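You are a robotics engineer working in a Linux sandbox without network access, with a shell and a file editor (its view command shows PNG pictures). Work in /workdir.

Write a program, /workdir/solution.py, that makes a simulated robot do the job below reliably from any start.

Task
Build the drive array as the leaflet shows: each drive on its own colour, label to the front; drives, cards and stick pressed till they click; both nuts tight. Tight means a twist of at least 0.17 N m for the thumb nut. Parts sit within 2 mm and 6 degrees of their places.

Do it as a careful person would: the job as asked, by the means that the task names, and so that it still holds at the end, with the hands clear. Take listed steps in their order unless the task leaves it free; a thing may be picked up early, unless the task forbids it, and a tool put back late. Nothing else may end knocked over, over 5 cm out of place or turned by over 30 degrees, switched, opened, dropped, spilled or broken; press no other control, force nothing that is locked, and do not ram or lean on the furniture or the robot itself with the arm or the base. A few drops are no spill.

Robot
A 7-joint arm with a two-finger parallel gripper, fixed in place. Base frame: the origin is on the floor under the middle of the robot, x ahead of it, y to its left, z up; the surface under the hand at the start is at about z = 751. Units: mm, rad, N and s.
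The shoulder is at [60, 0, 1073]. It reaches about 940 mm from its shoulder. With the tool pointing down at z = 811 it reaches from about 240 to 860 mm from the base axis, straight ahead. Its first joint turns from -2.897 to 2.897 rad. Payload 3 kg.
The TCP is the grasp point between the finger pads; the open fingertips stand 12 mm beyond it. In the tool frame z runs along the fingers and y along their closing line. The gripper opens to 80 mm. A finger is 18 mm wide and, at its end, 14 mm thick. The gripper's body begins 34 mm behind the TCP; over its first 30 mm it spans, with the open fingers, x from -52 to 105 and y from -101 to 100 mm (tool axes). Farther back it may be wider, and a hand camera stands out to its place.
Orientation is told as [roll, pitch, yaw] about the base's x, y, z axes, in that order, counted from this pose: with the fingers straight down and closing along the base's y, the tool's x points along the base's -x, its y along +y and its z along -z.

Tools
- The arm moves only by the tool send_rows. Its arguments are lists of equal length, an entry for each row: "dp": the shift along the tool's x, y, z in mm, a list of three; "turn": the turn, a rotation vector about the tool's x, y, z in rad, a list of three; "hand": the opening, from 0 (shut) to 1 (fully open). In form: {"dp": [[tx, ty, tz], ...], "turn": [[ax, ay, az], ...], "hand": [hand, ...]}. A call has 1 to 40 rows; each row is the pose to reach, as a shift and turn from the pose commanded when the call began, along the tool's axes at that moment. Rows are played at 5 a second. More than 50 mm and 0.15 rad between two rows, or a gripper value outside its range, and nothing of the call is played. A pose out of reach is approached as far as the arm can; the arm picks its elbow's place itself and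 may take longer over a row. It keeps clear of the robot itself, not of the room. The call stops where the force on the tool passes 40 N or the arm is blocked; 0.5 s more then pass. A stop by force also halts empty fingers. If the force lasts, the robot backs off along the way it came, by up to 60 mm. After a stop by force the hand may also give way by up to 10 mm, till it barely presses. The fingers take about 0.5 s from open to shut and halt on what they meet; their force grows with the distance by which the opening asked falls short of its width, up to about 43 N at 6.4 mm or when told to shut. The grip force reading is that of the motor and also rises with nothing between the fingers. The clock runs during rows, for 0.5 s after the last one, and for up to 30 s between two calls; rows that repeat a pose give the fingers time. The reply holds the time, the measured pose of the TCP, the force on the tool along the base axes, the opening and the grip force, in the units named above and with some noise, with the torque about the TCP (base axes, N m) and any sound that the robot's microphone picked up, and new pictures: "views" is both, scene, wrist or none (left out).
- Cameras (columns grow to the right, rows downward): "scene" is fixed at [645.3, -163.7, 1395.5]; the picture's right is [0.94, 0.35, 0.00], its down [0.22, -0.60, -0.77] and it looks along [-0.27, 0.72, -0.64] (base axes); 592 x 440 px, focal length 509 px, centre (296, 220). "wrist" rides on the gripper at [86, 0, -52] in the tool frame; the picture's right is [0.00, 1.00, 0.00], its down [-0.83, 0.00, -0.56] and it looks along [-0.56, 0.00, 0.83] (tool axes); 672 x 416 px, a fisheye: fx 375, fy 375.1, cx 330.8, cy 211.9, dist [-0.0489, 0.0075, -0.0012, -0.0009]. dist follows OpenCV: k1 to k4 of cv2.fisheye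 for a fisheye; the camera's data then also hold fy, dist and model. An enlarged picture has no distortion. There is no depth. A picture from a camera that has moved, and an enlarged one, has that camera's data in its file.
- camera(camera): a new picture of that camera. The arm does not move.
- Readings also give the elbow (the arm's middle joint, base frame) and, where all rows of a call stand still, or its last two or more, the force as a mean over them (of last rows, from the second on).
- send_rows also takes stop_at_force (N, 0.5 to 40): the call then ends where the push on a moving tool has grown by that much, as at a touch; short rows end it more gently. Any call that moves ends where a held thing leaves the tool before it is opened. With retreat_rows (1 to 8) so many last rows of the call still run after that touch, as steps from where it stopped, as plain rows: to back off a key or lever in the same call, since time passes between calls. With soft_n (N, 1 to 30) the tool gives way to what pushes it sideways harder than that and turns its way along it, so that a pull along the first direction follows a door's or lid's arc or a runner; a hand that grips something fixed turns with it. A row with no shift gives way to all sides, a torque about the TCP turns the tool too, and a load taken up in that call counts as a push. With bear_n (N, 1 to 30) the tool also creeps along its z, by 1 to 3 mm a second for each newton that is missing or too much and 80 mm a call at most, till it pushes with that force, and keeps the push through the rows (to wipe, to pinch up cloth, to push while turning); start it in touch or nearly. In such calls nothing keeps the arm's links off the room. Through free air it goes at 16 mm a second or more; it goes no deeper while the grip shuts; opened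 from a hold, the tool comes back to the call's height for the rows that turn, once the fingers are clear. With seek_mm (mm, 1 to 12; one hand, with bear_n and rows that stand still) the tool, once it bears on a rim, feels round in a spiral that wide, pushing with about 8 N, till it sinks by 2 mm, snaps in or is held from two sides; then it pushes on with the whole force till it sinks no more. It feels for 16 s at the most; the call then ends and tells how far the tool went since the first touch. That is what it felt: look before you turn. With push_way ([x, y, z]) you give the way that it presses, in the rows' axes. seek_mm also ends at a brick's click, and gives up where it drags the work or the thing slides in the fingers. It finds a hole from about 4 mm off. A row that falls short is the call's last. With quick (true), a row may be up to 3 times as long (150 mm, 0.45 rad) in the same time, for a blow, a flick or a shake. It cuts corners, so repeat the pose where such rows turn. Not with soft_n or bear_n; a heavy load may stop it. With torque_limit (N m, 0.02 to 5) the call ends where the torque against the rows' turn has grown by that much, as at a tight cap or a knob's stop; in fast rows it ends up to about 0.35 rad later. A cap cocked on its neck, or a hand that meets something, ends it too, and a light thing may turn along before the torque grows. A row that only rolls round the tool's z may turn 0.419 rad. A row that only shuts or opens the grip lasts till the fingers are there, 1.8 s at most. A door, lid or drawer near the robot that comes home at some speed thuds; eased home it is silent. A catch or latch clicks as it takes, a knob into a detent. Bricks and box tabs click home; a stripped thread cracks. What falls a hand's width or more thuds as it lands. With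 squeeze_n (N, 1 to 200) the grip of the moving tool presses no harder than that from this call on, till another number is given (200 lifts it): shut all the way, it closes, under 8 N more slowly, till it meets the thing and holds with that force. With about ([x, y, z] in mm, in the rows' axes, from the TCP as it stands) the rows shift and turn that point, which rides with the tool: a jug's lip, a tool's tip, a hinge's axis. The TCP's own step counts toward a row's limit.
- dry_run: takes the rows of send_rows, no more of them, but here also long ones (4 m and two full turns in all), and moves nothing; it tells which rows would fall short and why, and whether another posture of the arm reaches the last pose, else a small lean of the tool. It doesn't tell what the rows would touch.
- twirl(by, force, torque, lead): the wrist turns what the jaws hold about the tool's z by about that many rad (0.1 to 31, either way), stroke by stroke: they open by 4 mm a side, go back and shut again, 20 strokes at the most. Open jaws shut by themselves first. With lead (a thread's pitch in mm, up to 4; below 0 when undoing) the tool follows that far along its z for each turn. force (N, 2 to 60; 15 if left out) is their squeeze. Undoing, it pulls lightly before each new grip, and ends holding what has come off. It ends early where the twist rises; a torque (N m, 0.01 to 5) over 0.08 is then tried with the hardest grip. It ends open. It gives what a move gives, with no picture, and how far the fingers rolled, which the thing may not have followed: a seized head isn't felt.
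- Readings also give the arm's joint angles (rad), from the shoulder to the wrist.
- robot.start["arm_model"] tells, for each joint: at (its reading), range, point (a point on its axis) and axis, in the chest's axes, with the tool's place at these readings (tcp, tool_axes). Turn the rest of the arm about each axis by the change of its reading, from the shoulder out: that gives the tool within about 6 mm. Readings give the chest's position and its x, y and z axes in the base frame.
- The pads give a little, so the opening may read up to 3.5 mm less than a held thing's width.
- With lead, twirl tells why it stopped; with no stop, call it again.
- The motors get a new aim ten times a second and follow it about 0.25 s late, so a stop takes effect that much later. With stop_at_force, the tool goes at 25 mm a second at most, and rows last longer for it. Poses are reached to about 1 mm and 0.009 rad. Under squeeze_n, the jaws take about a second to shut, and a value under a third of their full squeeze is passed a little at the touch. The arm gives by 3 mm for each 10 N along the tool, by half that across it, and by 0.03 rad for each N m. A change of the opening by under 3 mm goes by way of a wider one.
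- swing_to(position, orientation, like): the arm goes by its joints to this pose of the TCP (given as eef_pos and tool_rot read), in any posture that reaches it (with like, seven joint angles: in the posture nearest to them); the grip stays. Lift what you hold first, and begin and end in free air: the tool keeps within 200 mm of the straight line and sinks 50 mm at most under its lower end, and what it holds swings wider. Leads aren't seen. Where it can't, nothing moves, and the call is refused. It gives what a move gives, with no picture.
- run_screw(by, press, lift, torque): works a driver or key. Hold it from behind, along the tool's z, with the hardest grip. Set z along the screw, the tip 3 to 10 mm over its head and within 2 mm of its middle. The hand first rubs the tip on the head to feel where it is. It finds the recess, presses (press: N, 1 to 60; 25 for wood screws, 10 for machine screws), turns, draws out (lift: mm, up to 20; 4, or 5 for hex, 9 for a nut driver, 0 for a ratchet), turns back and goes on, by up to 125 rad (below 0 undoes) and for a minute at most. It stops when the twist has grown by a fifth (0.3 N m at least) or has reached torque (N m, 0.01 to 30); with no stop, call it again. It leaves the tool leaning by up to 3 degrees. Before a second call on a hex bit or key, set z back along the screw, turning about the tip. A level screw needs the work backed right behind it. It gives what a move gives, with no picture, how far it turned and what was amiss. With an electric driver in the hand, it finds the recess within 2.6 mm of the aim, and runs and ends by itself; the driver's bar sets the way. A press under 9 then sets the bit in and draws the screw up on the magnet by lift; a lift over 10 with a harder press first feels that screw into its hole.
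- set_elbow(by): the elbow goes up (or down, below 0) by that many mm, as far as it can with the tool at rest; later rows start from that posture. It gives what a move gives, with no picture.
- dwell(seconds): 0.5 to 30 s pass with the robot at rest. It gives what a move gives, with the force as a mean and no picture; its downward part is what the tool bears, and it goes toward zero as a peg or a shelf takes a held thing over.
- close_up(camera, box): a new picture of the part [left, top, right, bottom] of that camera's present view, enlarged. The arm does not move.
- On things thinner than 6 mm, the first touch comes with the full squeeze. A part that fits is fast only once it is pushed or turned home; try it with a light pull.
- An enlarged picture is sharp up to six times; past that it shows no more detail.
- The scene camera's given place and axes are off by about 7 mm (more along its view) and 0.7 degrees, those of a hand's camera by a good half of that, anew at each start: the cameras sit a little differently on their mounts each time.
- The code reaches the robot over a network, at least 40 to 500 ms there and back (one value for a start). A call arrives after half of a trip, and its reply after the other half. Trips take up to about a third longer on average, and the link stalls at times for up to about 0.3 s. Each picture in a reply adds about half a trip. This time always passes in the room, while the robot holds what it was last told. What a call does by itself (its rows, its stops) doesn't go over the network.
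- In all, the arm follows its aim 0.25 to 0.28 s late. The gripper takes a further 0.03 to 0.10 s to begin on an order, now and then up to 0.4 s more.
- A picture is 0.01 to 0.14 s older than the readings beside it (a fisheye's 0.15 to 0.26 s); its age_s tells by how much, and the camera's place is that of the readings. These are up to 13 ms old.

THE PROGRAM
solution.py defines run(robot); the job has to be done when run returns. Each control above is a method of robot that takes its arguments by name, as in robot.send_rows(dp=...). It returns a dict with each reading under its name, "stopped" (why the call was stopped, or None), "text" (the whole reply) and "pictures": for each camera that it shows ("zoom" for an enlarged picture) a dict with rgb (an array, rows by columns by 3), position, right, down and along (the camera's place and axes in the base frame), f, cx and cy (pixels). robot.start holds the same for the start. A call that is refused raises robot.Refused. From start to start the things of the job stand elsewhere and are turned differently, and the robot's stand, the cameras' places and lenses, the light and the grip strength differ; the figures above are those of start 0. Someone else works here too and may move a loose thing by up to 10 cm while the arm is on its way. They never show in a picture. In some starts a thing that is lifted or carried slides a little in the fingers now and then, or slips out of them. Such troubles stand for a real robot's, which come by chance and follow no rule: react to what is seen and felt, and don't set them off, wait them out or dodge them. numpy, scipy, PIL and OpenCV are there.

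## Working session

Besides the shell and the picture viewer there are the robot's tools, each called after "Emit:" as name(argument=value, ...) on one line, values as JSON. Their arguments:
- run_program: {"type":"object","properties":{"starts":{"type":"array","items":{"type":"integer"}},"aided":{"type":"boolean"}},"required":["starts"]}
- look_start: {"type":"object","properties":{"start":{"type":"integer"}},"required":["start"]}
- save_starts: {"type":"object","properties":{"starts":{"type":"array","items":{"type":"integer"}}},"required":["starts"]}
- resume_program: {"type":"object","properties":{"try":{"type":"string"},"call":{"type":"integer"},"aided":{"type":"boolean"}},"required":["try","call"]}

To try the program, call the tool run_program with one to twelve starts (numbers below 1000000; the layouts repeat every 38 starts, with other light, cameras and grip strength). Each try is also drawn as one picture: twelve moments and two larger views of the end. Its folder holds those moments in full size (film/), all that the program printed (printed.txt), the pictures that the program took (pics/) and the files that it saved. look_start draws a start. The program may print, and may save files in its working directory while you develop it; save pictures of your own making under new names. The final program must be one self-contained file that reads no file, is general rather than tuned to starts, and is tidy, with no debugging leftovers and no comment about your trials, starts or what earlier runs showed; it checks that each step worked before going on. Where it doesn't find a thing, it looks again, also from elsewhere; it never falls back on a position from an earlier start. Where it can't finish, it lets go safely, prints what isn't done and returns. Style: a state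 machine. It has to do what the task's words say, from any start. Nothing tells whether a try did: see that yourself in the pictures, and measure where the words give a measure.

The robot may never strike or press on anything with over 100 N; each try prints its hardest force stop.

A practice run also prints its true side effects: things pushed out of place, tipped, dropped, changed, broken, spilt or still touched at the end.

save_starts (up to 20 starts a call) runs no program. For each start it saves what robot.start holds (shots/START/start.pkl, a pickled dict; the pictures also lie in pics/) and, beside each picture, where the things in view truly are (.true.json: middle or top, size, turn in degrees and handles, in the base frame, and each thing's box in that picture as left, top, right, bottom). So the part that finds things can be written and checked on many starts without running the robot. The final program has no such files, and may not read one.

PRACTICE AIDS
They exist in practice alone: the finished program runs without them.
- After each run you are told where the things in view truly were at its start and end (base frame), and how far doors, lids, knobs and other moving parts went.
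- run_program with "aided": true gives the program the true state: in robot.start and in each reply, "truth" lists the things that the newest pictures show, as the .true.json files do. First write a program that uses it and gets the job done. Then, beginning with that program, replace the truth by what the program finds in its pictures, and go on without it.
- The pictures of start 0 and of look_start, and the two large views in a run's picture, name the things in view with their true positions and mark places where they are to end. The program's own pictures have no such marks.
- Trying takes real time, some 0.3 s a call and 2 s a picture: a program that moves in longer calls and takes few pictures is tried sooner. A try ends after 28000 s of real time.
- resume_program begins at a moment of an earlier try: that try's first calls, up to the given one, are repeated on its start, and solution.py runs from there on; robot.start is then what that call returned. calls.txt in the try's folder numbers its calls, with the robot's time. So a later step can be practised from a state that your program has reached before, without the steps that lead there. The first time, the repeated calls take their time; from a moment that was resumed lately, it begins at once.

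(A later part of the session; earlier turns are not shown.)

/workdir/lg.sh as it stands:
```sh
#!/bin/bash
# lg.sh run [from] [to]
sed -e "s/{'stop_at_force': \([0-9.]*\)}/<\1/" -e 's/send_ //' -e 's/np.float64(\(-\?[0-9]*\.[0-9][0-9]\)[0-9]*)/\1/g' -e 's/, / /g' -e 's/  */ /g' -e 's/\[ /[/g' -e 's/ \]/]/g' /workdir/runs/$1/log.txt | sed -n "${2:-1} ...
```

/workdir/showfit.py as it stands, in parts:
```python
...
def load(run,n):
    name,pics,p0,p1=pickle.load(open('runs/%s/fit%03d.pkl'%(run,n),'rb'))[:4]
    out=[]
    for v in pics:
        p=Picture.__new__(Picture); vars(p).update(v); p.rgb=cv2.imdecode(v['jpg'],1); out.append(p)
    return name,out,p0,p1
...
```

View /workdir/runs/024_start9/film.png

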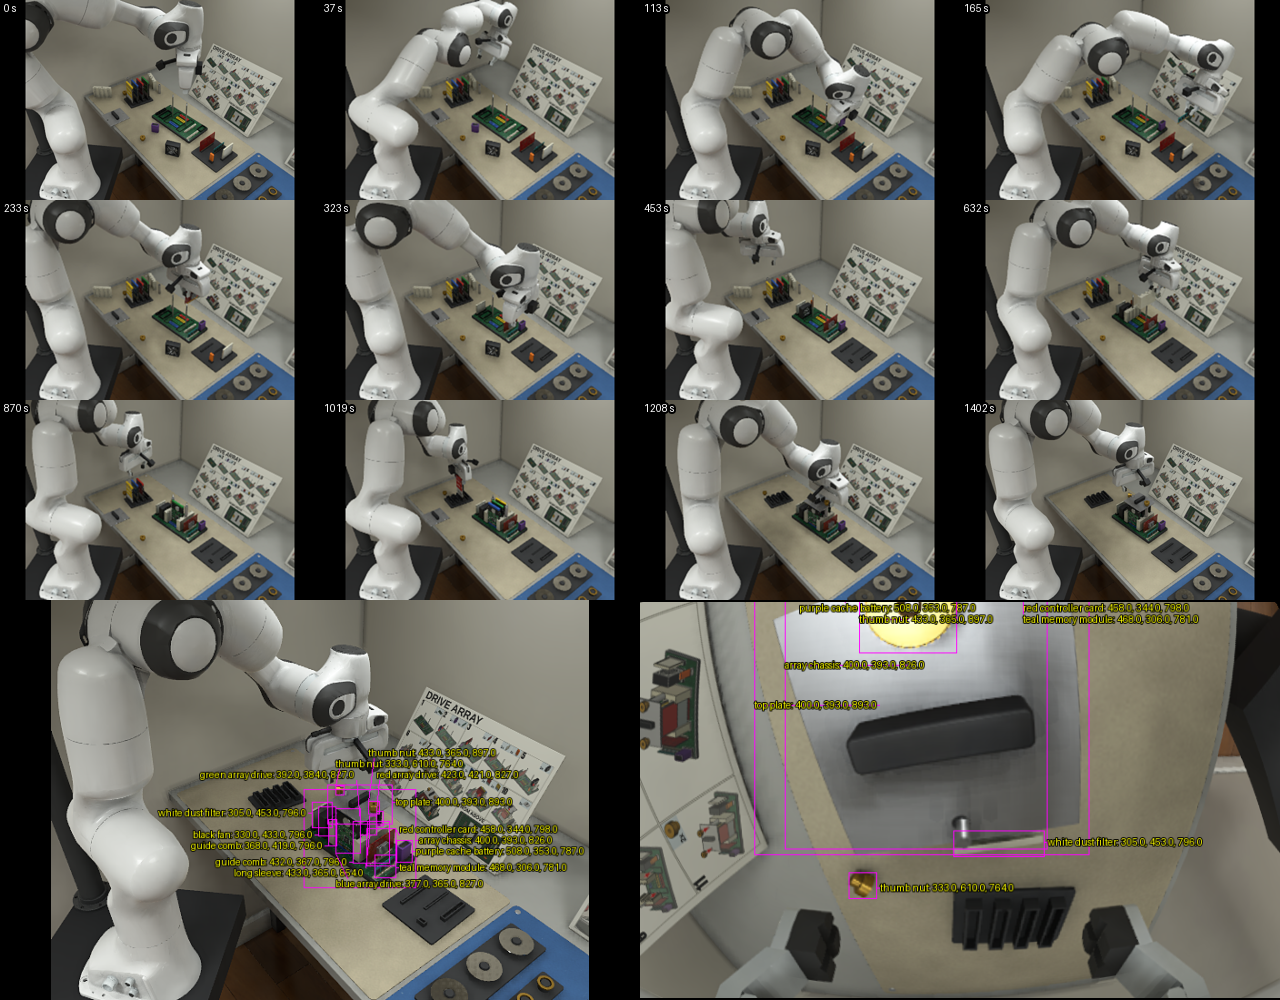

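```bash
cd /workdir; ./lg.sh 024_start9 61 221 | grep -v '^ #[0-9]* [0-9]* <5 .*o [0-9.]* $' | grep -v '^#.* \(pick\|carry\|release\|choose\)' | sed -e 's/Q \[[^]]*\] //' -e 's/ sd \[.*//' | cut -c1-130
```

```text
 fit 15 battery 2 q0.69 [84 79] d [0.6 0.3 2.4] r[-0.5 -1. -0.5]
#63 pic25 locate memory card (131s)
 fit 16 memory 1 q0.97 [42] d [2.7 -1.6 -0.] r[0.8 0.2 -0.9]
 fit 17 memory 2 q0.96 [38 30] d [0.1 -0.6 0.1] r[-1.2 -0.1 0.8]
 fit 18 memory 1 q0.99 [30] d [0. 0.3 -0.] r[-0.1 0. 0.]
 plan 3.2 w4 lean36 pad [0. -28. 28.] [18. 12.] True []
 #69 3 t145 F [0.15 0.04 0.07] o 17.7 
 #70 8 t147 F [-0.21 0.19 -0.17] o 17.7 
 #75 3 t154 F [0.3 -0.19 0.05] o 2.3 
 #77 8 t158 F [0.13 -0.15 0.06] o 2.3 
 fit 19 memory 2 q0.82 [26 52] d [-0.2 2.7 -0.] r[1.7 -0.4 0.1]
 load -0.23
#82 pic29 align (166s)
 fit 20 memory 2 q0.91 [27 52] d [0.6 2.3 -0.2] r[0.6 -0.2 -0.3]
 fit 21 chassis 1 q0.96 [241] d [-0.1 0.1 -0.] r[0. 0. 0.]
#85 pic32 insert (169s)
 #86 2 <5 t176 F [-0.3 -0.1 -0.2] o 2.3 rel [0.1 0.7 19.9] r[0. 0.1 -0.1] 
 #87 2 <5 t177 F [0.4 -1.0 0.3] o 2.3 rel [0. 0.6 12.2] r[0. 0.1 -0.2] 
 #88 1 <5 t178 F [-0.1 -0.4 0.7] o 2.3 rel [0.1 0.2 8.3] r[-0.1 0.1 -0.2] 
 #89 12 <16 t181 F [-3.0 -4.2 9.3] o 2.3 rel [-0.1 0. 0.3] r[0. 0.2 -0.1] heard: snap
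 #90 3 t183 F [-0.07 -0.2 -0.09] o 12.2 rel [-0.1 0.1 0.4] r[-0.2 0.1 -0.1] 
#91 pic32 check (176s)
 fit 22 memory 2 q0.88 [30 45] d [-0. 0.1 0.5] r[0.4 0.1 -0.1]
#94 pic34 locate red controller card (179s)
 fit 23 card 1 q0.99 [73] d [-0.8 1.7 0.] r[-0.2 0.6 0.1]
 fit 24 card 2 q0.98 [73 68] d [-0.3 -0.2 0.3] r[-0.2 0.5 0.2]
 fit 25 card 1 q0.98 [68] d [0.1 -0.7 0.] r[-0.1 -0.1 0.]
 plan 1.6 w2 lean0 pad [0. 41.8 56.] [15.6 9.6] True [0.08 0.7]
 #101 3 t208 F [-0.22 -0.02 -0.05] o 16.0 
 #102 8 t210 F [0.21 0.0 -0.18] o 16.0 
 #107 3 t216 F [0.89 -0.36 0.29] o 0.6 
 #109 8 t220 F [-0.03 0.05 -0.48] o 0.6 
 fit 26 card 2 q0.96 [19 84] d [-0.3 -2.4 0.5] r[-0.2 0.3 -0.4]
 load 0.30
#114 pic38 align (215s)
 fit 27 card 2 q0.91 [19 34] d [0.3 1.9 -0.1] r[1.6 -0.1 0.]
 fit 28 chassis 1 q0.98 [226] d [0.4 -0. 0.] r[-0. 0. 0.2]
#117 pic41 insert (219s)
 #118 2 <5 t241 F [0.4 0.3 -0.5] o 0.6 rel [0. -0.8 22.3] r[0.2 -0.1 0.2] 
 #119 2 <5 t242 F [-0.7 -0.1 -1.0] o 0.6 rel [-0.5 0.2 15.8] r[0.3 -0.1 0.2] 
 #120 1 <5 t243 F [0.0 -1.1 -0.6] o 0.6 rel [-0.9 0.3 11.8] r[0.2 -0.1 0.2] 
 #121 12 <16 t246 F [-3.0 -3.5 9.3] o 0.6 rel [-0.5 0.3 4.3] r[-0.5 -0.2 0.3] 
 #122 12 <16 t249 F [-0.2 0.4 0.4] o 0.6 rel [-0.4 0.4 0.3] r[-0.4 -0.2 0.4] heard: snap | STOP
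 #123 3 t250 F [-0.28 -0.14 0.36] o 9.9 rel [-1.8 -0.1 -1.] r[0. 0.2 0.4] 
#124 pic41 check (230s)
 fit 29 card 2 q0.96 [70 88] d [0.3 0.9 -0.2] r[0. -0.7 -0.]
#127 pic43 locate dust filter (233s)
 fit 30 filter 1 q0.79 [58] d [1.9 -1.1 -0.] r[0.3 -0.1 0.4]
 fit 31 filter 2 q0.88 [58 48] d [-0.9 -0.6 0.] r[-0.9 0.8 -0.1]
 fit 32 filter 1 q0.96 [48] d [0. -0. 0.] r[0. -0. 0.1]
 plan 0.0 w60 lean0 pad [0. 0. 52.] [73.7 67.7] True []
 #133 3 t270 F [-0.19 0.02 0.16] o 73.9 
 #134 8 t272 F [-0.11 0.01 0.06] o 73.9 
 #139 3 t278 F [-0.16 -0.35 -0.24] o 59.3 
 #141 8 t282 F [-0.02 0.1 0.05] o 59.3 
 fit 33 filter 2 q0.70 [52 33] d [-0. 0.4 0.5] r[0.2 -0.1 -0.2]
 load 0.01
#146 pic47 align (268s)
 fit 34 filter 2 q0.93 [55 53] d [-0.4 0.3 0.6] r[0. -0.1 -0.2]
 fit 35 chassis 1 q0.87 [35] d [-1.1 1. 0.] r[0. -0. -0.3]
#149 pic50 insert (271s)
 #150 2 <5 t304 F [0.3 -0.9 -0.5] o 59.3 rel [-0.7 0.6 24.1] r[-0.2 0. 0.1] 
 #151 2 <5 t305 F [-0.9 -1.3 0.4] o 59.3 rel [-0.2 -1.4 17.9] r[-0.2 0. 0.1] 
 #152 2 <5 t306 F [0.5 0.0 0.4] o 59.3 rel [0.4 1.1 13.8] r[-0. 0. 0.1] 
 #153 12 <16 t309 F [-0.3 1.1 0.2] o 59.3 rel [-1. 0.4 1.3] r[-0. 0.1 -0.3] 
 #154 9 <16 t311 F [-3.7 -0.2 13.4] o 59.3 rel [-0.8 0.4 -0.5] r[0.1 0.2 -0.2] 
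 #155 3 t313 F [-0.51 -0.01 0.14] o 67.2 rel [-0.8 0.2 -0.4] r[-0. 0.1 -0.3] 
#156 pic50 check (277s)
 fit 36 filter 2 q0.65 [46 55] d [-0.2 -0.1 -2.3] r[-0. -0.2 -0.6]
#159 pic52 locate orange stick (280s)
 fit 37 stick 1 q0.97 [52] d [0.9 -0.6 0.] r[1.1 0. 5.4]
 fit 38 stick 2 q0.86 [52 56] d [-0. -0.2 -0.1] r[-0.7 -0. -0.6]
 fit 39 stick 1 q0.82 [57] d [-0.5 0.2 0.] r[0.2 0.6 0.7]
 plan 0.1 w8 lean0 pad [-2.5 0. 39.] [22. 16.] True []
 #165 3 t336 F [-0.11 -0.18 0.33] o 21.9 
 #166 8 t339 F [-0.02 0.11 -0.1] o 21.9 
 #171 3 t345 F [-0.23 0.06 -0.07] o 7.2 
 #173 8 t349 F [0.03 -0.1 -0.19] o 7.2 
 fit 40 stick 2 q0.58 [45 33] d [0.6 0.5 -3.2] r[0.3 2. -0.1]
 load 0.09
#178 pic56 align (310s)
 fit 41 stick 2 q0.76 [45 13] d [-3.7 0.5 0.1] r[0.3 5. -0.]
 fit 42 chassis 1 q0.99 [125] d [1.3 0.7 0.] r[0. -0. -0.]
#181 pic59 insert (314s)
 #182 2 <5 t366 F [0.6 0.8 0.0] o 7.2 rel [-1. 0. 25.4] r[0. 0.2 -0.1] 
 #183 2 <5 t367 F [-1.2 0.0 0.2] o 7.2 rel [-0.2 -0.4 19.3] r[0. 0.2 -0.1] 
 #184 1 <5 t368 F [0.0 0.0 0.7] o 7.2 rel [0.6 -1.2 14.5] r[0. 0.2 -0.1] 
 #185 12 <16 t371 F [-1.6 -0.6 5.8] o 7.2 rel [1.2 -0.9 5.3] r[-0.1 0.1 0.1] 
 #186 13 <16 t375 F [-3.0 -4.2 18.5] o 7.2 rel [0.9 -1.2 0.] r[0. -0.1 0.1] heard: snap
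 #187 3 t376 F [0.33 -0.14 0.11] o 16.1 rel [0.8 -1. 0.1] r[0. -0.2 0.1] 
#188 pic59 check (327s)
 fit 43 stick 2 q0.61 [60 26] d [-0.3 0.2 1.1] r[0.6 -0.3 -0.2]
#191 pic61 locate fan (330s)
 fit 44 fan 1 q0.91 [70] d [-0.7 0.5 -0.1] r[-0.2 0.6 0.5]
 fit 45 fan 2 q0.92 [70 58] d [0.2 -0.9 -0.6] r[-0.4 -0.4 0.1]
 fit 46 fan 1 q1.00 [58] d [-0.1 -0.1 -0.3] r[0. 0.1 -0.3]
 plan 0.3 w60 lean14 pad [0. 0. 55.5] [73.7 67.7] True []
 #197 3 t399 F [0.08 0.05 0.12] o 74.0 
 #198 8 t402 F [0.11 -0.13 0.14] o 74.0 
 #203 3 t408 F [0.23 -0.15 0.43] o 59.5 
 #205 8 t412 F [0.03 -0.03 -0.68] o 59.5 
 fit 47 fan 2 q0.73 [62 58] d [1. -0.1 -0.8] r[-0.3 -0.1 0.3]
 load 0.82
#210 pic65 align (357s)
 fit 48 fan 2 q0.86 [41 71] d [0.8 -0.5 0.3] r[-0.5 -0.4 0.1]
 fit 49 chassis 1 q1.00 [180] d [-0.5 -0.3 0.] r[0. 0. 0.2]
#213 pic68 insert (360s)
 #214 2 <5 t429 F [0.5 0.1 -1.1] o 59.5 rel [0.6 0.1 24.6] r[0.1 0.1 -0.2] 
 #215 2 <5 t430 F [-0.3 0.3 0.2] o 59.5 rel [0.4 0.1 17.] r[0.2 0.1 -0.3] 
 #216 1 <5 t431 F [-0.7 -0.3 0.2] o 59.5 rel [0.6 -0.1 12.8] r[0.1 0.1 0.4] 
 #217 11 <16 t434 F [3.1 -1.0 1.2] o 59.5 rel [-0.8 0.3 2.6] r[-0.2 0.3 0.1] 
 #218 10 <16 t437 F [1.6 -1.5 2.7] o 59.5 rel [-0.4 -0.2 0.7] r[0.3 0.1 -0.] STOP
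 #219 3 t438 F [0.08 0.15 0.12] o 67.4 rel [0.9 -0. -0.3] r[0.3 0.1 0.5] 
#220 pic68 check (366s)
 fit 50 fan 2 q0.89 [44 64] d [-0.2 -0.4 0.7] r[0.2 -0.1 -0.1]
```

```bash
cd /workdir; W=400 ./lg.sh 024_start9 579 | grep -v '^ #[0-9]* [0-9]* <5 .*o [0-9.]* $' | sed -e 's/ sd \[.*//'
```

```text
#585 pic155 locate first thumb nut (810s)
 fit 118 nut 1 q0.91 [56] d [0.9 -0. 0.] r[0. 0.1 -0.4]
 fit 119 nut 2 q0.94 [56 56] d [-0.2 -0.2 -0.2] r[-0.1 -0.4 0.8]
 fit 120 nut 1 q0.88 [56] d [-0.2 0.1 0.1] r[-0.1 -0.1 -0.3]
 plan 1.1 w24 lean0 pad [0. 0. 15.5] [38. 32.] True []
#590 pic157 pick (817s)
 #591 3 t1130 F [-0.07 -0.01 -0.17] Q [0.01 0.0 0.01] o 38.1 
 #592 8 t1132 F [-0.08 -0.08 0.01] Q [0.04 -0.03 -0.01] o 38.1 
 #597 3 t1138 F [0.06 -0.01 0.12] Q [-0.01 0.02 0.0] o 22.7 
 #599 8 t1142 F [-0.01 0.09 -0.35] Q [0.01 0.0 0.01] o 22.7 
 fit 121 nut 2 q0.80 [59 26] d [0.2 1.4 1.] r[0.5 0.1 0.]
 load 0.36
#601 pic159 carry (823s)
#604 pic159 align (829s)
 fit 122 nut 2 q0.82 [60 50] d [0. 0.2 0.1] r[-0.9 0.1 -0.]
 fit 123 chassis 1 q0.90 [57] d [0.4 -0.7 -0.] r[-0. -0. -0.2]
#607 pic162 insert (832s)
 #608 2 <5 t1155 F [0.0 -0.3 0.0] Q [0.02 0.07 0.01] o 22.7 rel [0.2 0.3 26.5] r[-0.1 -0.1 -0.1] 
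 #609 2 <5 t1156 F [-0.1 0.0 0.1] Q [-0.01 -0.01 0.0] o 22.7 rel [0.2 0.2 21.2] r[-0.2 -0.1 -0.1] 
 #610 1 <5 t1157 F [0.0 -0.1 -0.1] Q [0.03 0.0 -0.03] o 22.7 rel [0.3 0. 15.5] r[-0.2 -0.1 -0.1] 
 #611 16 <6 t1160 F [-0.3 -4.2 0.3] Q [-0.01 -0.02 0.0] o 22.7 rel [-0.6 0.5 5.8] r[-0.2 -0. -0.2] STOP
#611 pic162 tighten (836s)
 #612 twirl 0 {'by': 12.57 'force': 25 'torque': 0.25 'lead': 1.0} t1208 F [-0.13 0.04 -0.11] Q [0.0 -0.01 -0.02] o 37.0 rel [-0.7 0.2 3.9] r[-0.6 -0. -0.5] fingers rolled: 12.566 | strokes: 6
 fit 124 nut 2 q0.77 [76 69] d [-0. 0.3 -0.3] r[-0.3 0.3 -0.]
 #615 twirl 0 {'by': 12.57 'force': 25 'torque': 0.25 'lead': 1.0} t1257 F [-0.28 0.07 -0.02] Q [-0.01 0.0 -0.02] o 36.0 rel [-0.8 0.1 2.5] r[-1. -0. -0.9] fingers rolled: 12.566 | strokes: 6
 fit 125 nut 2 q0.80 [76 69] d [-0.1 0.2 -0.6] r[-0.1 0.4 -0.]
 #618 twirl 0 {'by': 12.57 'force': 25 'torque': 0.25 'lead': 1.0} t1307 F [-0.33 -0.18 0.23] Q [0.02 -0.03 -0.02] o 36.0 rel [-0.6 -0.5 0.] r[-1.4 0.7 -1.6] fingers rolled: 12.566 | strokes: 6
 fit 126 nut 2 q0.83 [60 52] d [0.1 0.8 -0.] r[-0. 0.2 -0.]
 #621 twirl 0 {'by': 12.57 'force': 25 'torque': 0.25 'lead': 1.0} t1320 F [0.0 -0.08 0.13] Q [0.01 -0.02 0.0] o 36.0 rel [-0.7 -0.4 0.] r[-1.6 0.4 -26.1] fingers rolled: 0.209 | strokes: 2 | stopped: the twist at the wrist rose to the torque asked for
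#621 pic168 release (958s)
 #622 3 t1321 F [0.31 0.09 0.17] Q [0.0 0.0 0.01] o 31.7 rel [-0.7 -0.4 0.] r[-1.6 0.4 -26.1] 
#623 pic168 check (960s)
 fit 127 nut 2 q0.90 [39 31] d [-0.4 -0. -0.1] r[-0.5 -0.3 -0.]
#626 pic170 choose (962s)
#626 pic170 locate second thumb nut (962s)
 fit 128 nut 1 q0.81 [58] d [0.2 -0.3 0.] r[0.1 -0.2 -0.6]
 fit 129 nut 2 q0.89 [58 56] d [-0.1 -0. 0.2] r[-0.3 -0.4 0.2]
 fit 130 nut 1 q0.81 [56] d [0.1 -0.1 0.1] r[0.1 -0.3 0.3]
 plan 0.2 w24 lean0 pad [0. 0. 15.5] [38. 32.] True []
#631 pic172 pick (970s)
 #632 3 t1342 F [-0.01 -0.05 -0.1] Q [0.04 0.02 0.01] o 38.2 
 #633 8 t1344 F [0.01 0.14 0.1] Q [-0.01 -0.02 -0.02] o 38.2 
 #638 3 t1350 F [0.21 -0.15 -0.16] Q [0.02 -0.02 -0.03] o 23.3 
 #640 8 t1354 F [0.01 0.01 -0.57] Q [0.07 -0.01 -0.02] o 23.3 
 fit 131 nut 2 q0.92 [60] d [0.3 3.5 1.7] r[1.1 0.1 0.]
 load 0.67
#642 pic174 carry (980s)
#645 pic174 align (990s)
 fit 132 nut 2 q0.71 [60 47] d [0.2 0.8 0.7] r[-1.1 -0.4 0.]
 fit 133 chassis 1 q0.87 [19] d [-0.8 -0.4 0.] r[-0. -0. 0.4]
#648 pic177 insert (993s)
 #649 2 <5 t1369 F [0.0 -0.5 -0.1] Q [0.02 -0.01 0.01] o 23.3 rel [0.5 0.2 27.] r[-0.2 0. -0.2] 
 #650 2 <5 t1370 F [0.3 -0.7 -0.1] Q [-0.01 0.02 -0.03] o 23.3 rel [0.9 -0.8 21.] r[-0.2 0. -0.2] 
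 #651 2 <5 t1372 F [-0.1 0.5 -0.8] Q [0.05 -0.02 0.0] o 23.3 rel [-0.3 0.6 16.5] r[-0.2 -0.1 -0.1] 
 #652 17 <6 t1374 F [-0.5 0.4 0.3] Q [-0.03 -0.01 -0.01] o 23.3 rel [0.2 1.3 12.5] r[-0. 0. -0.2] STOP
#652 pic177 tighten (999s)
 #653 twirl 0 {'by': 12.57 'force': 25 'torque': 0.25 'lead': 1.0} t1396 F [-0.07 -0.1 0.04] Q [-0.01 -0.03 0.02] o 0.0 rel [-1. 2.2 9.3] r[0.1 0. -100.2] fingers rolled: 4.887 | strokes: 2 | stopped: the grip shut on nothing
#653 pic177 release (1019s)
 #654 3 t1398 F [-0.1 0.1 -0.09] Q [-0.02 0.01 0.02] o 32.0 rel [-1. 2.1 9.3] r[0.1 0. -100.2] 
#655 pic177 check (1022s)
 fit 134 nut 2 q0.06 [24 22] d [-0. 0. -7.3] r[-0.1 0.1 -0.]
#658 pic179 choose (1024s)
```

```bash
cd /workdir; ./lg.sh 024_start9 222 578 | grep -v '^ #[0-9]* [0-9]* \(<5 \)\?t.*o [0-9.]* $' | grep -v '^#.* \(pick\|carry\|release\|choose\|align\|insert\|check\)' | grep -v 'fit [0-9]* [a-z]* 1 ' | grep -v '<5 .*rel .*\] $' | sed -e 's/Q \[[^]]*\] //' -e 's/ sd \[.*//' -e 's/ t[0-9]* F/ F/' -e 's/ o [0-9.]* rel//' | cut -c1-120
```

```text
#223 pic70 locate first comb (369s)
 fit 52 comb 2 q0.83 [108 84] d [-0.6 -0. -0.4] r[-0. -0.1 -0.]
 plan 1.3 w20 lean21 pad [2.3 33. 52.] [34. 28.] True []
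 fit 54 comb 2 q0.59 [76 58] d [0.1 1.8 4.] r[-0.8 0. -0.1]
 load 1.17
 fit 55 comb 2 q0.64 [80 106] d [0.1 -0.6 0.5] r[-0.7 -0.3 0.1]
 #251 11 <16 F [1.1 -0.5 -0.4] [-0.2 -0.6 127.1] r[-0.1 -0.1 0.2] 
 #252 3 F [0.18 0.02 -0.87] [-0.2 -0.6 127.3] r[-0.1 -0.1 0.2] 
 #253 7 <16 F [0.1 0.3 0.2] [-0.1 -0.3 105.8] r[-0.1 -0.1 0.2] 
 #254 3 F [0.54 0.07 -0.93] [-0.1 -0.3 106.1] r[-0.1 -0.1 0.2] 
 #255 7 <16 F [1.5 0.8 -0.5] [-0.6 -0.2 87.6] r[0. -0.1 0.2] 
 #256 3 F [1.5 1.4 -0.75] [-0.8 -0.2 87.5] r[0. -0.1 0.2] 
 #257 7 <16 F [1.8 1.6 -0.2] [0.1 -0.4 67.2] r[0. 0. 0.1] 
 #258 3 F [1.93 1.43 -0.95] [-0. -0.4 67.2] r[0. -0.1 0.2] 
 #259 7 <16 F [0.5 0.3 -1.7] [-0.6 -0.3 46.5] r[-0.2 -0.1 0.2] 
 #260 3 F [-0.21 -0.07 -0.61] [-0.6 -0.2 46.8] r[-0.1 -0.1 0.2] 
 #261 7 <16 F [0.2 0.7 -1.1] [0.1 -0.2 26.9] r[-0.1 -0.1 0.2] 
 #262 3 F [1.23 1.31 -0.9] [-0.6 -0.3 26.7] r[0. -0.1 0.2] 
 #263 7 <16 F [1.8 1.2 0.5] [-0.6 -0.2 7.9] r[0. -0.1 0.2] 
 #264 15 <16 F [0.3 -0.3 0.7] [-0.3 -0.1 -0.3] r[-0.1 -0.1 0.2] STOP
 #265 3 F [-0.06 -0.2 0.01] [-1.2 -0.8 -0.3] r[-0.1 -0.1 0.2] 
 fit 57 comb 2 q0.86 [71 97] d [-0.2 -0.3 -0.] r[-0.2 -0.7 -0.2]
#269 pic79 locate second comb (442s)
 fit 59 comb 2 q0.79 [105 108] d [-0.1 -0.3 -0.3] r[-0.1 -0.3 0.1]
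 plan 3.2 w20 lean7 pad [2.3 0. 52.] [34. 34.] False []
 fit 61 comb 2 q0.49 [93 96] d [-0.1 6.8 3.6] r[3.3 -0. -0.]
 load 0.92
#289 pic83 park (478s)
 #292 12 <3 F [-0.1 -0.3 0.1] [-1.5 -0.6 -0.4] r[0.1 0.1 0.2] STOP
 #293 3 F [-0.3 -0.17 0.1] [-1.5 -0.7 -0.4] r[0.1 0.1 0.2] 
#294 pic83 locate second comb (483s)
 fit 63 comb 2 q0.98 [108 84] d [0.5 0.1 0.6] r[-0. 0. -0.]
 plan 1.6 w20 lean14 pad [2.3 -44. 59.] [34. 25.5] True []
 fit 65 comb 2 q0.66 [80 133] d [0.2 0.5 1.8] r[0.2 -0. -0.5]
 load 1.04
 fit 66 comb 2 q0.82 [80 134] d [0.3 -0.2 -0.5] r[0. 0.1 -0.6]
 #321 11 <16 F [0.2 -0.1 -0.7] [-0.1 -1.7 126.7] r[-0.1 0.1 0.2] 
 #322 3 F [0.44 -0.82 -0.45] [-0.1 -1.7 126.7] r[-0.1 0.1 0.2] 
 #323 7 <16 F [0.8 -0.4 -1.0] [-0.2 -2.1 106.4] r[-0.1 0.1 0.2] 
 #324 3 F [0.49 -0.37 -1.15] [-0.3 -2. 106.5] r[-0.1 0.1 0.2] 
 #325 7 <16 F [-0.2 -3.1 0.4] [-0.6 -1.8 94.8] r[-0.1 0.1 0.2] STOP
 #326 40 <16 F [-0.7 -3.6 2.7] [-0.8 -1.3 56.4] r[-0.1 0.1 0.2] 
 #327 40 <16 F [0.8 -2.8 -1.1] [-0.6 -1.1 14.8] r[0. -0. 0.2] 
 #328 22 <16 F [-0.2 -3.9 1.8] [-0.4 -1.1 -0.7] r[-0.1 -0. 0.2] STOP
 #329 3 F [0.12 -0.11 0.01] [-0.4 -1.2 -0.9] r[-0.2 -0. 0.2] 
 fit 68 comb 2 q0.96 [65 89] d [0.3 -0.2 -0.4] r[0.1 -0.5 -0.1]
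#333 pic92 locate first sleeve (554s)
 fit 70 sleeve 2 q0.87 [86 86] d [-0.2 -0.3 -0.3] r[-0.1 -0.1 0.1]
 plan 0.5 w15 lean0 pad [0. 0. 49.] [29. 23.] True []
 fit 72 sleeve 2 q0.64 [85 66] d [0.5 0.2 0.5] r[0.3 -0. -0.]
 load 0.21
 fit 73 sleeve 2 q0.95 [84 82] d [0.3 0.4 0.8] r[-0.1 -0.1 0.]
 #359 12 <16 F [0.3 -0.1 -0.5] [-0.1 0.2 64.9] r[0.2 0.2 0.1] 
 #360 3 F [0.57 0.07 -0.5] [-0.1 0.2 64.9] r[0.2 0.2 0.1] 
 #361 7 <16 F [1.8 -1.5 0.1] [-0.3 -0.4 45.2] r[0.3 0.2 0.] 
 #362 3 F [1.37 -1.9 -0.37] [-0.4 -0.4 45.3] r[0.2 0.3 0.1] 
 #363 7 <16 F [1.4 -0.3 -0.6] [-0.3 0. 25.] r[0.2 0.2 0.1] 
 #364 3 F [0.28 0.03 -0.19] [-0.4 -0. 25.5] r[0.2 0.2 0.1] 
 #365 6 <16 F [0.8 -0.3 -0.5] [-0.3 -0.3 7.6] r[0.2 0.2 0.1] 
 #366 15 <16 F [-0.4 -4.5 12.8] [-0.5 -0.5 -0.8] r[0. 0.2 -0.] 
 #367 3 F [-0.03 -0.21 -0.07] [-0.7 -0.2 -0.8] r[0.2 0.2 0.2] 
 fit 75 sleeve 2 q0.97 [56 52] d [0. 0.7 0.3] r[0.1 -0. 0.1]
#371 pic101 locate second sleeve (593s)
 fit 77 sleeve 2 q0.78 [86 87] d [1.1 0.9 0.5] r[0.3 -0. -0.4]
 plan 0.0 w15 lean0 pad [0. 0. 49.] [29. 23.] True []
 fit 79 sleeve 2 q0.80 [76 28] d [0.3 2.3 1.5] r[-0.2 -0.1 -0.]
 load 0.43
 fit 80 sleeve 2 q0.97 [76 63] d [0. 0.2 0.6] r[-0.7 0.1 0.]
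 #397 12 <16 F [-0.1 0.4 -0.6] [-0.8 -0.3 67.1] r[0.1 0. 0.2] 
 #398 3 F [-0.23 0.02 -0.14] [-0.8 -0. 67.3] r[0.2 0. 0.2] 
 #399 7 <16 F [-0.2 0.1 -0.5] [-0.5 -0.6 47.] r[0.2 0. 0.2] 
 #400 3 F [-0.07 -0.08 -0.35] [-0.6 -0.7 47.2] r[0.2 0. 0.2] 
 #401 7 <16 F [-0.2 0.3 0.3] [-0.2 -0. 26.6] r[0.1 0. 0.2] 
 #402 3 F [-0.31 0.14 -0.25] [-0.3 0.1 26.8] r[0.2 0. 0.2] 
 #403 7 <16 F [-0.4 -0.3 -0.1] [-0.6 0.2 7.8] r[0.2 0. 0.2] 
 #404 15 <16 F [-0.6 -1.7 2.0] [-0.7 0.7 -0.1] r[0.2 0. 0.2] STOP
 #405 3 F [-0.13 -0.01 0.09] [-0.7 0.7 -0.1] r[0.2 0. 0.2] 
 fit 82 sleeve 2 q0.94 [59 50] d [-0.2 0.1 -0.] r[-0.3 -0.2 -0.]
#409 pic110 locate green drive (626s)
 fit 84 drive 2 q0.94 [88 90] d [-0. -0.2 0.1] r[-0.1 -0. -0.]
 plan 1.1 w10 lean0 pad [0. 0. 105.5] [15.1 17.6] True [0.25 0.06]
 fit 86 drive 2 q0.71 [84 76] d [4. 0.1 3.7] r[0.1 -0.6 -0.1]
 load 1.07
 fit 87 drive 2 q0.57 [73 95] d [3.2 -0.1 0.4] r[0.1 -1.4 0.]
 #435 11 <16 F [0.1 1.1 -1.6] [0.2 0.2 46.] r[-0.2 0.2 0.3] 
 #436 3 F [0.35 0.33 -0.89] [-0. 0.2 45.7] r[-0.2 0.2 0.2] 
 #437 7 <16 F [-0.3 0.0 -1.5] [0.8 0.3 25.8] r[0. -0.1 -0.2] 
 #438 3 F [0.44 0.25 -1.09] [0.8 0.3 26.] r[0. -0.1 -0.2] 
 #439 6 <16 F [-1.2 -0.6 0.1] [0.7 0.1 7.2] r[0. -0.2 -0.2] 
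 #440 15 <16 F [-0.1 -0.2 0.6] [0.4 0.9 0.1] r[0. -0. -0.2] heard: snap | STOP
 #441 3 F [-0.08 0.08 0.32] [1.1 0.2 0.3] r[0. -0. -0.2] 
 fit 89 drive 2 q0.77 [57 71] d [0.8 0.3 -0.4] r[0. -0.4 -0.]
#445 pic119 locate blue drive (666s)
 fit 91 drive 2 q0.84 [106 61] d [0.4 0.3 -0.2] r[0.2 -0.1 -0.]
 plan 0.0 w70 lean0 pad [0. 0. 102.] [80. 77.8] True [0.06 -0.09]
 fit 93 drive 2 q0.91 [54 63] d [-0.8 1.3 1.4] r[-0.8 0.2 -0.3]
 load 1.13
 fit 94 drive 2 q0.86 [87 99] d [0.1 -0.5 -0.1] r[-0.6 0. 0.1]
 #471 12 <16 F [-0.3 0.6 -0.7] [-0.1 0.1 45.3] r[-0.1 0.1 0.1] 
 #472 3 F [-0.01 0.24 -0.86] [-0.1 -0.1 45.5] r[-0.2 0.1 0.1] 
 #473 7 <16 F [0.0 0.9 -1.6] [0.2 0.2 25.8] r[-0.3 0.1 0.] 
 #474 3 F [0.6 0.68 -1.27] [0.2 0.2 25.9] r[-0.3 0.1 0.] 
 #475 6 <16 F [0.0 -0.1 -0.5] [0.1 -0.1 7.7] r[-0.1 0.1 0.1] 
 #476 15 <16 F [-0.2 -0.6 1.8] [-0.5 -0.4 0.2] r[-0.2 -0. -0.1] heard: snap | STOP
 #477 3 F [0.12 -0.08 -0.2] [0.3 -0.1 0.3] r[-0.3 -0. -0.1] 
 fit 96 drive 2 q0.68 [70 75] d [-0.1 -0. -0.2] r[-0.4 -0.2 -0.]
#481 pic128 locate yellow drive (706s)
 fit 98 drive 2 q0.83 [106 88] d [1.6 -0.4 0.1] r[-0.3 0.1 -0.5]
 plan 1.2 w70 lean0 pad [0. -6.5 102.] [80. 77.8] True [0.68 0.05]
 fit 100 drive 2 q0.69 [101 75] d [-0.5 1.8 0.5] r[0.6 0.1 -0.1]
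 load 1.13
 fit 101 drive 2 q0.82 [68 68] d [0.2 0.1 -0.8] r[0.5 -0. -0.]
 #507 11 <16 F [1.0 0.3 -1.4] [-0.4 0.6 45.9] r[-0.2 0.1 0.2] 
 #508 3 F [0.42 0.28 -1.62] [-0.3 0.7 46.3] r[-0.1 0.1 0.2] 
 #509 7 <16 F [0.4 1.5 -1.2] [-0.2 0.4 26.] r[-0.1 0.1 0.3] 
 #510 3 F [0.19 -0.15 -0.89] [-0.1 0.4 26.3] r[-0.1 0.1 0.3] 
 #511 7 <16 F [1.0 0.9 -1.1] [-0.4 0.4 7.2] r[-0.3 -0. 0.] 
 #512 15 <16 F [0.2 -0.4 0.9] [-0.7 -0.6 0.2] r[-0.2 0. 0.2] heard: snap | STOP
 #513 3 F [0.02 0.05 0.14] [0.1 0.1 0.3] r[-0.2 0. 0.2] 
 fit 103 drive 2 q0.99 [58 35] d [-0.1 0.1 -0.] r[0.4 0. 0.]
#517 pic137 locate red drive (743s)
 fit 105 drive 2 q0.89 [105 90] d [1. 0.5 0.2] r[0.2 -0.4 -0.1]
 plan 0.0 w70 lean0 pad [0. 0. 102.] [80. 77.8] True [0.57 0.02]
 fit 107 drive 2 q0.76 [86 81] d [-0.3 3. 0.3] r[1.1 0.1 -0.2]
 load 1.01
 fit 108 drive 2 q0.77 [70 80] d [0.4 -0.4 -0.7] r[0.1 -0.2 -0.1]
 #543 12 <16 F [0.7 -0.3 -1.2] [0.1 -0.9 45.] r[-0. 0.1 0.3] 
 #544 3 F [1.45 -0.07 -0.59] [0.2 -0.8 45.] r[-0. 0.1 0.3] 
 #545 7 <16 F [1.1 -1.1 -1.5] [0.1 -1. 25.7] r[0.1 -0.2 0.3] 
 #546 3 F [0.09 -0.1 -1.15] [0.1 -1.2 25.8] r[0. -0.2 0.3] 
 #547 6 <16 F [-0.2 0.2 -2.2] [-0.5 -0.9 8.] r[0. -0.2 0.3] 
 #548 16 <16 F [-0.4 -0.3 1.3] [-0.6 -1.1 0.5] r[0. 0.1 0.3] heard: snap | STOP
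 #549 3 F [-0.16 -0.02 0.14] [-1.3 -1.8 0.6] r[0. 0.1 -0.1] 
 fit 110 drive 2 q0.81 [56 65] d [-0. 0.1 0.3] r[0.3 0.1 0.1]
#553 pic146 locate top plate (781s)
 fit 112 plate 2 q0.90 [133 132] d [-0.1 -0. -0.1] r[0.1 0. -0.1]
 plan 0.5 w14 lean14 pad [0. 0. 18.5] [28. 22.] True []
 fit 114 plate 2 q0.56 [114 105] d [-0. -0.1 -0.2] r[-1.1 -0.3 -0.2]
 load 1.43
 fit 115 plate 2 q0.88 [117 104] d [0.4 0.2 0.1] r[-0.1 -0.2 -0.3]
 #579 12 <16 F [0.7 0.9 -1.4] [-0. -0.1 8.2] r[-0.1 0.2 0.1] 
 #580 16 <16 F [-2.6 -2.6 12.0] [-0.6 -1. -0.3] r[0. 0.2 0.1] 
 #581 3 F [0.0 -0.08 0.22] [-0.7 -0.9 -0.3] r[-0.1 0.2 0.1] 
 fit 117 plate 2 q0.83 [28 16] d [-0.1 -0. -0.4] r[0.1 -0. -0.1]
```

```bash
cd /workdir; python3 - <<'EOF'
import json,glob
f=sorted(glob.glob('shots/9/pics/*.true.json'))[0]; d=json.load(open(f)); print(type(d)); print(d[0] if isinstance(d,list) else {k:(v[0] if isinstance(v,list) else v) for k,v in d.items()})
EOF
ls runs/024_start9 | grep -v 'pkl' ; du -sh runs; df -h /workdir | tail -1; head -30 runs/024_start9/calls.txt | cut -c1-150; cat t10.py | head -30
```

```text
<class 'dict'>
{'time_s': 0.0, 'things': {'name': 'array chassis', 'centre': [400.0, 394.0, 826.0], 'size': [250.0, 132.0, 148.0], 'yaw': 141.0, 'tilt': 0, 'foot_top_z': [752.0, 900.0], 'box': [278, 208, 401, 316]}}
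calls.txt
film
film.png
log.txt
pics
printed.txt
solution.py
491M	runs
/dev/vda        252G  2.0G   80G   3% /
1 3.1 s swing_to
2 3.3 s close_up
3 5.8 s swing_to
4 5.9 s close_up
5 8.1 s swing_to
6 8.2 s close_up
7 10.7 s swing_to
8 10.8 s close_up
9 13.1 s swing_to
10 13.3 s close_up
11 15.5 s swing_to
12 15.7 s close_up
13 18.0 s swing_to
14 18.2 s close_up
15 20.4 s swing_to
16 20.6 s close_up
17 25.4 s swing_to
18 25.8 s camera
19 26.0 s close_up
20 28.5 s swing_to
21 28.7 s camera
22 31.0 s swing_to
23 31.2 s camera
24 33.4 s swing_to
25 33.6 s camera
26 36.6 s swing_to
27 36.7 s camera
28 38.9 s swing_to
29 39.0 s camera
30 40.5 s swing_to
from dev import *
import sys,time
K={'battery':('battery',['purple'],'battery',np.pi),'memory':('memory',['teal'],'memory',np.pi),'card':('card',['crimson'],'controller',np.pi),'filter':('filter',['white'],'filter',np.pi),'stick':('stick',['orange'],'stick',np.pi),
'fan':('fan',['black'],'fan',np.pi),'comb':('comb',['white'],'comb',2*np.pi),'sleeve':('sleeve',['steel'],'sleeve',1e-3),'plate':('plate',['steel','black'],'plate',np.pi),'nut':('nut',['brass'],'nut',1e-3)}
for c in BAYS: K[c]=('drive',[None,c],c+' array',np.pi)
def truth_all(s):
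    T=truth_of(s); card=[t for t in T if 'filter' in t['name']]
    if card:
        F=flat(*card[0]['centre'],np.radians(card[0]['yaw']))
        for n,o in (('memory',(-44,0,0)),('stick',(-22,-71,0))):
            if not any(n in t['name'] for t in T): T.append(dict(name=n,centre=apply(F,o),yaw=card[0]['yaw']))
    return T
if __name__=='__main__':
  for d in sys.argv[1:]:
    s=int(d.split('start')[1]); L=load_survey(d); P=L['survey']; T=truth_all(s); t0=time.time()
    for p in P: balance(p,apply(L['mat'],lattice(range(-380,381,20),range(-170,171,20),0)))
    M=Overview(P,L['mat'],(940,520),4).find(mat_template(),1)[0]
    print(s,'mat',round(M[0],2),M[1][:2,3]-L['mat'][:2,3],np.degrees(yaw_of(M[1])),P[0].cast,round(time.time()-t0,1))
    O=Overview(P,M[1],(900,520),1.6); out=[]
    ok=(MODELS['chassis'].solids[0].gap(apply(inverse(L['chassis'])@M[1],O.grid+UP))>3)&(O.grid[...,0]>-425)&(O.grid[...,1]>-235)&(O.grid[...,1]<215)
    for n,(kind,col,key,per) in K.items():
        t0=time.time(); tr=[t for t in T if key in t['name']]
        F=O.find(part_template(MODELS[kind],col,flat(z=6 if kind in('card','memory','filter','stick','drive') else 0),period=per),4 if kind in('comb','sleeve','nut') else 3,apart=22,allowed=ok)
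        m=MODELS[kind]; z=6 if kind in('card','memory','filter','stick','drive') else 0
        Q=[max(fit(P,m,raised(pose,z)@flat(yaw=a),free_basis(m),[3,3,2] if per>1 else [3,3],[2,2,2,.3,.6,.6],floor=12 if z else 1).quality for a in ((0,np.pi) if kind=='card' else (0,))) for sc,pose in F]
        out.append(n+' '+' '.join('%d/%d%s'%(sc*100,q*100,'*' if tr and min(np.linalg.norm(pose[:2,3]-t['centre'][:2]) for t in tr)<8 else '') for (sc,pose),q in zip(F,Q)))
    print('  '+' | '.join(out))
```

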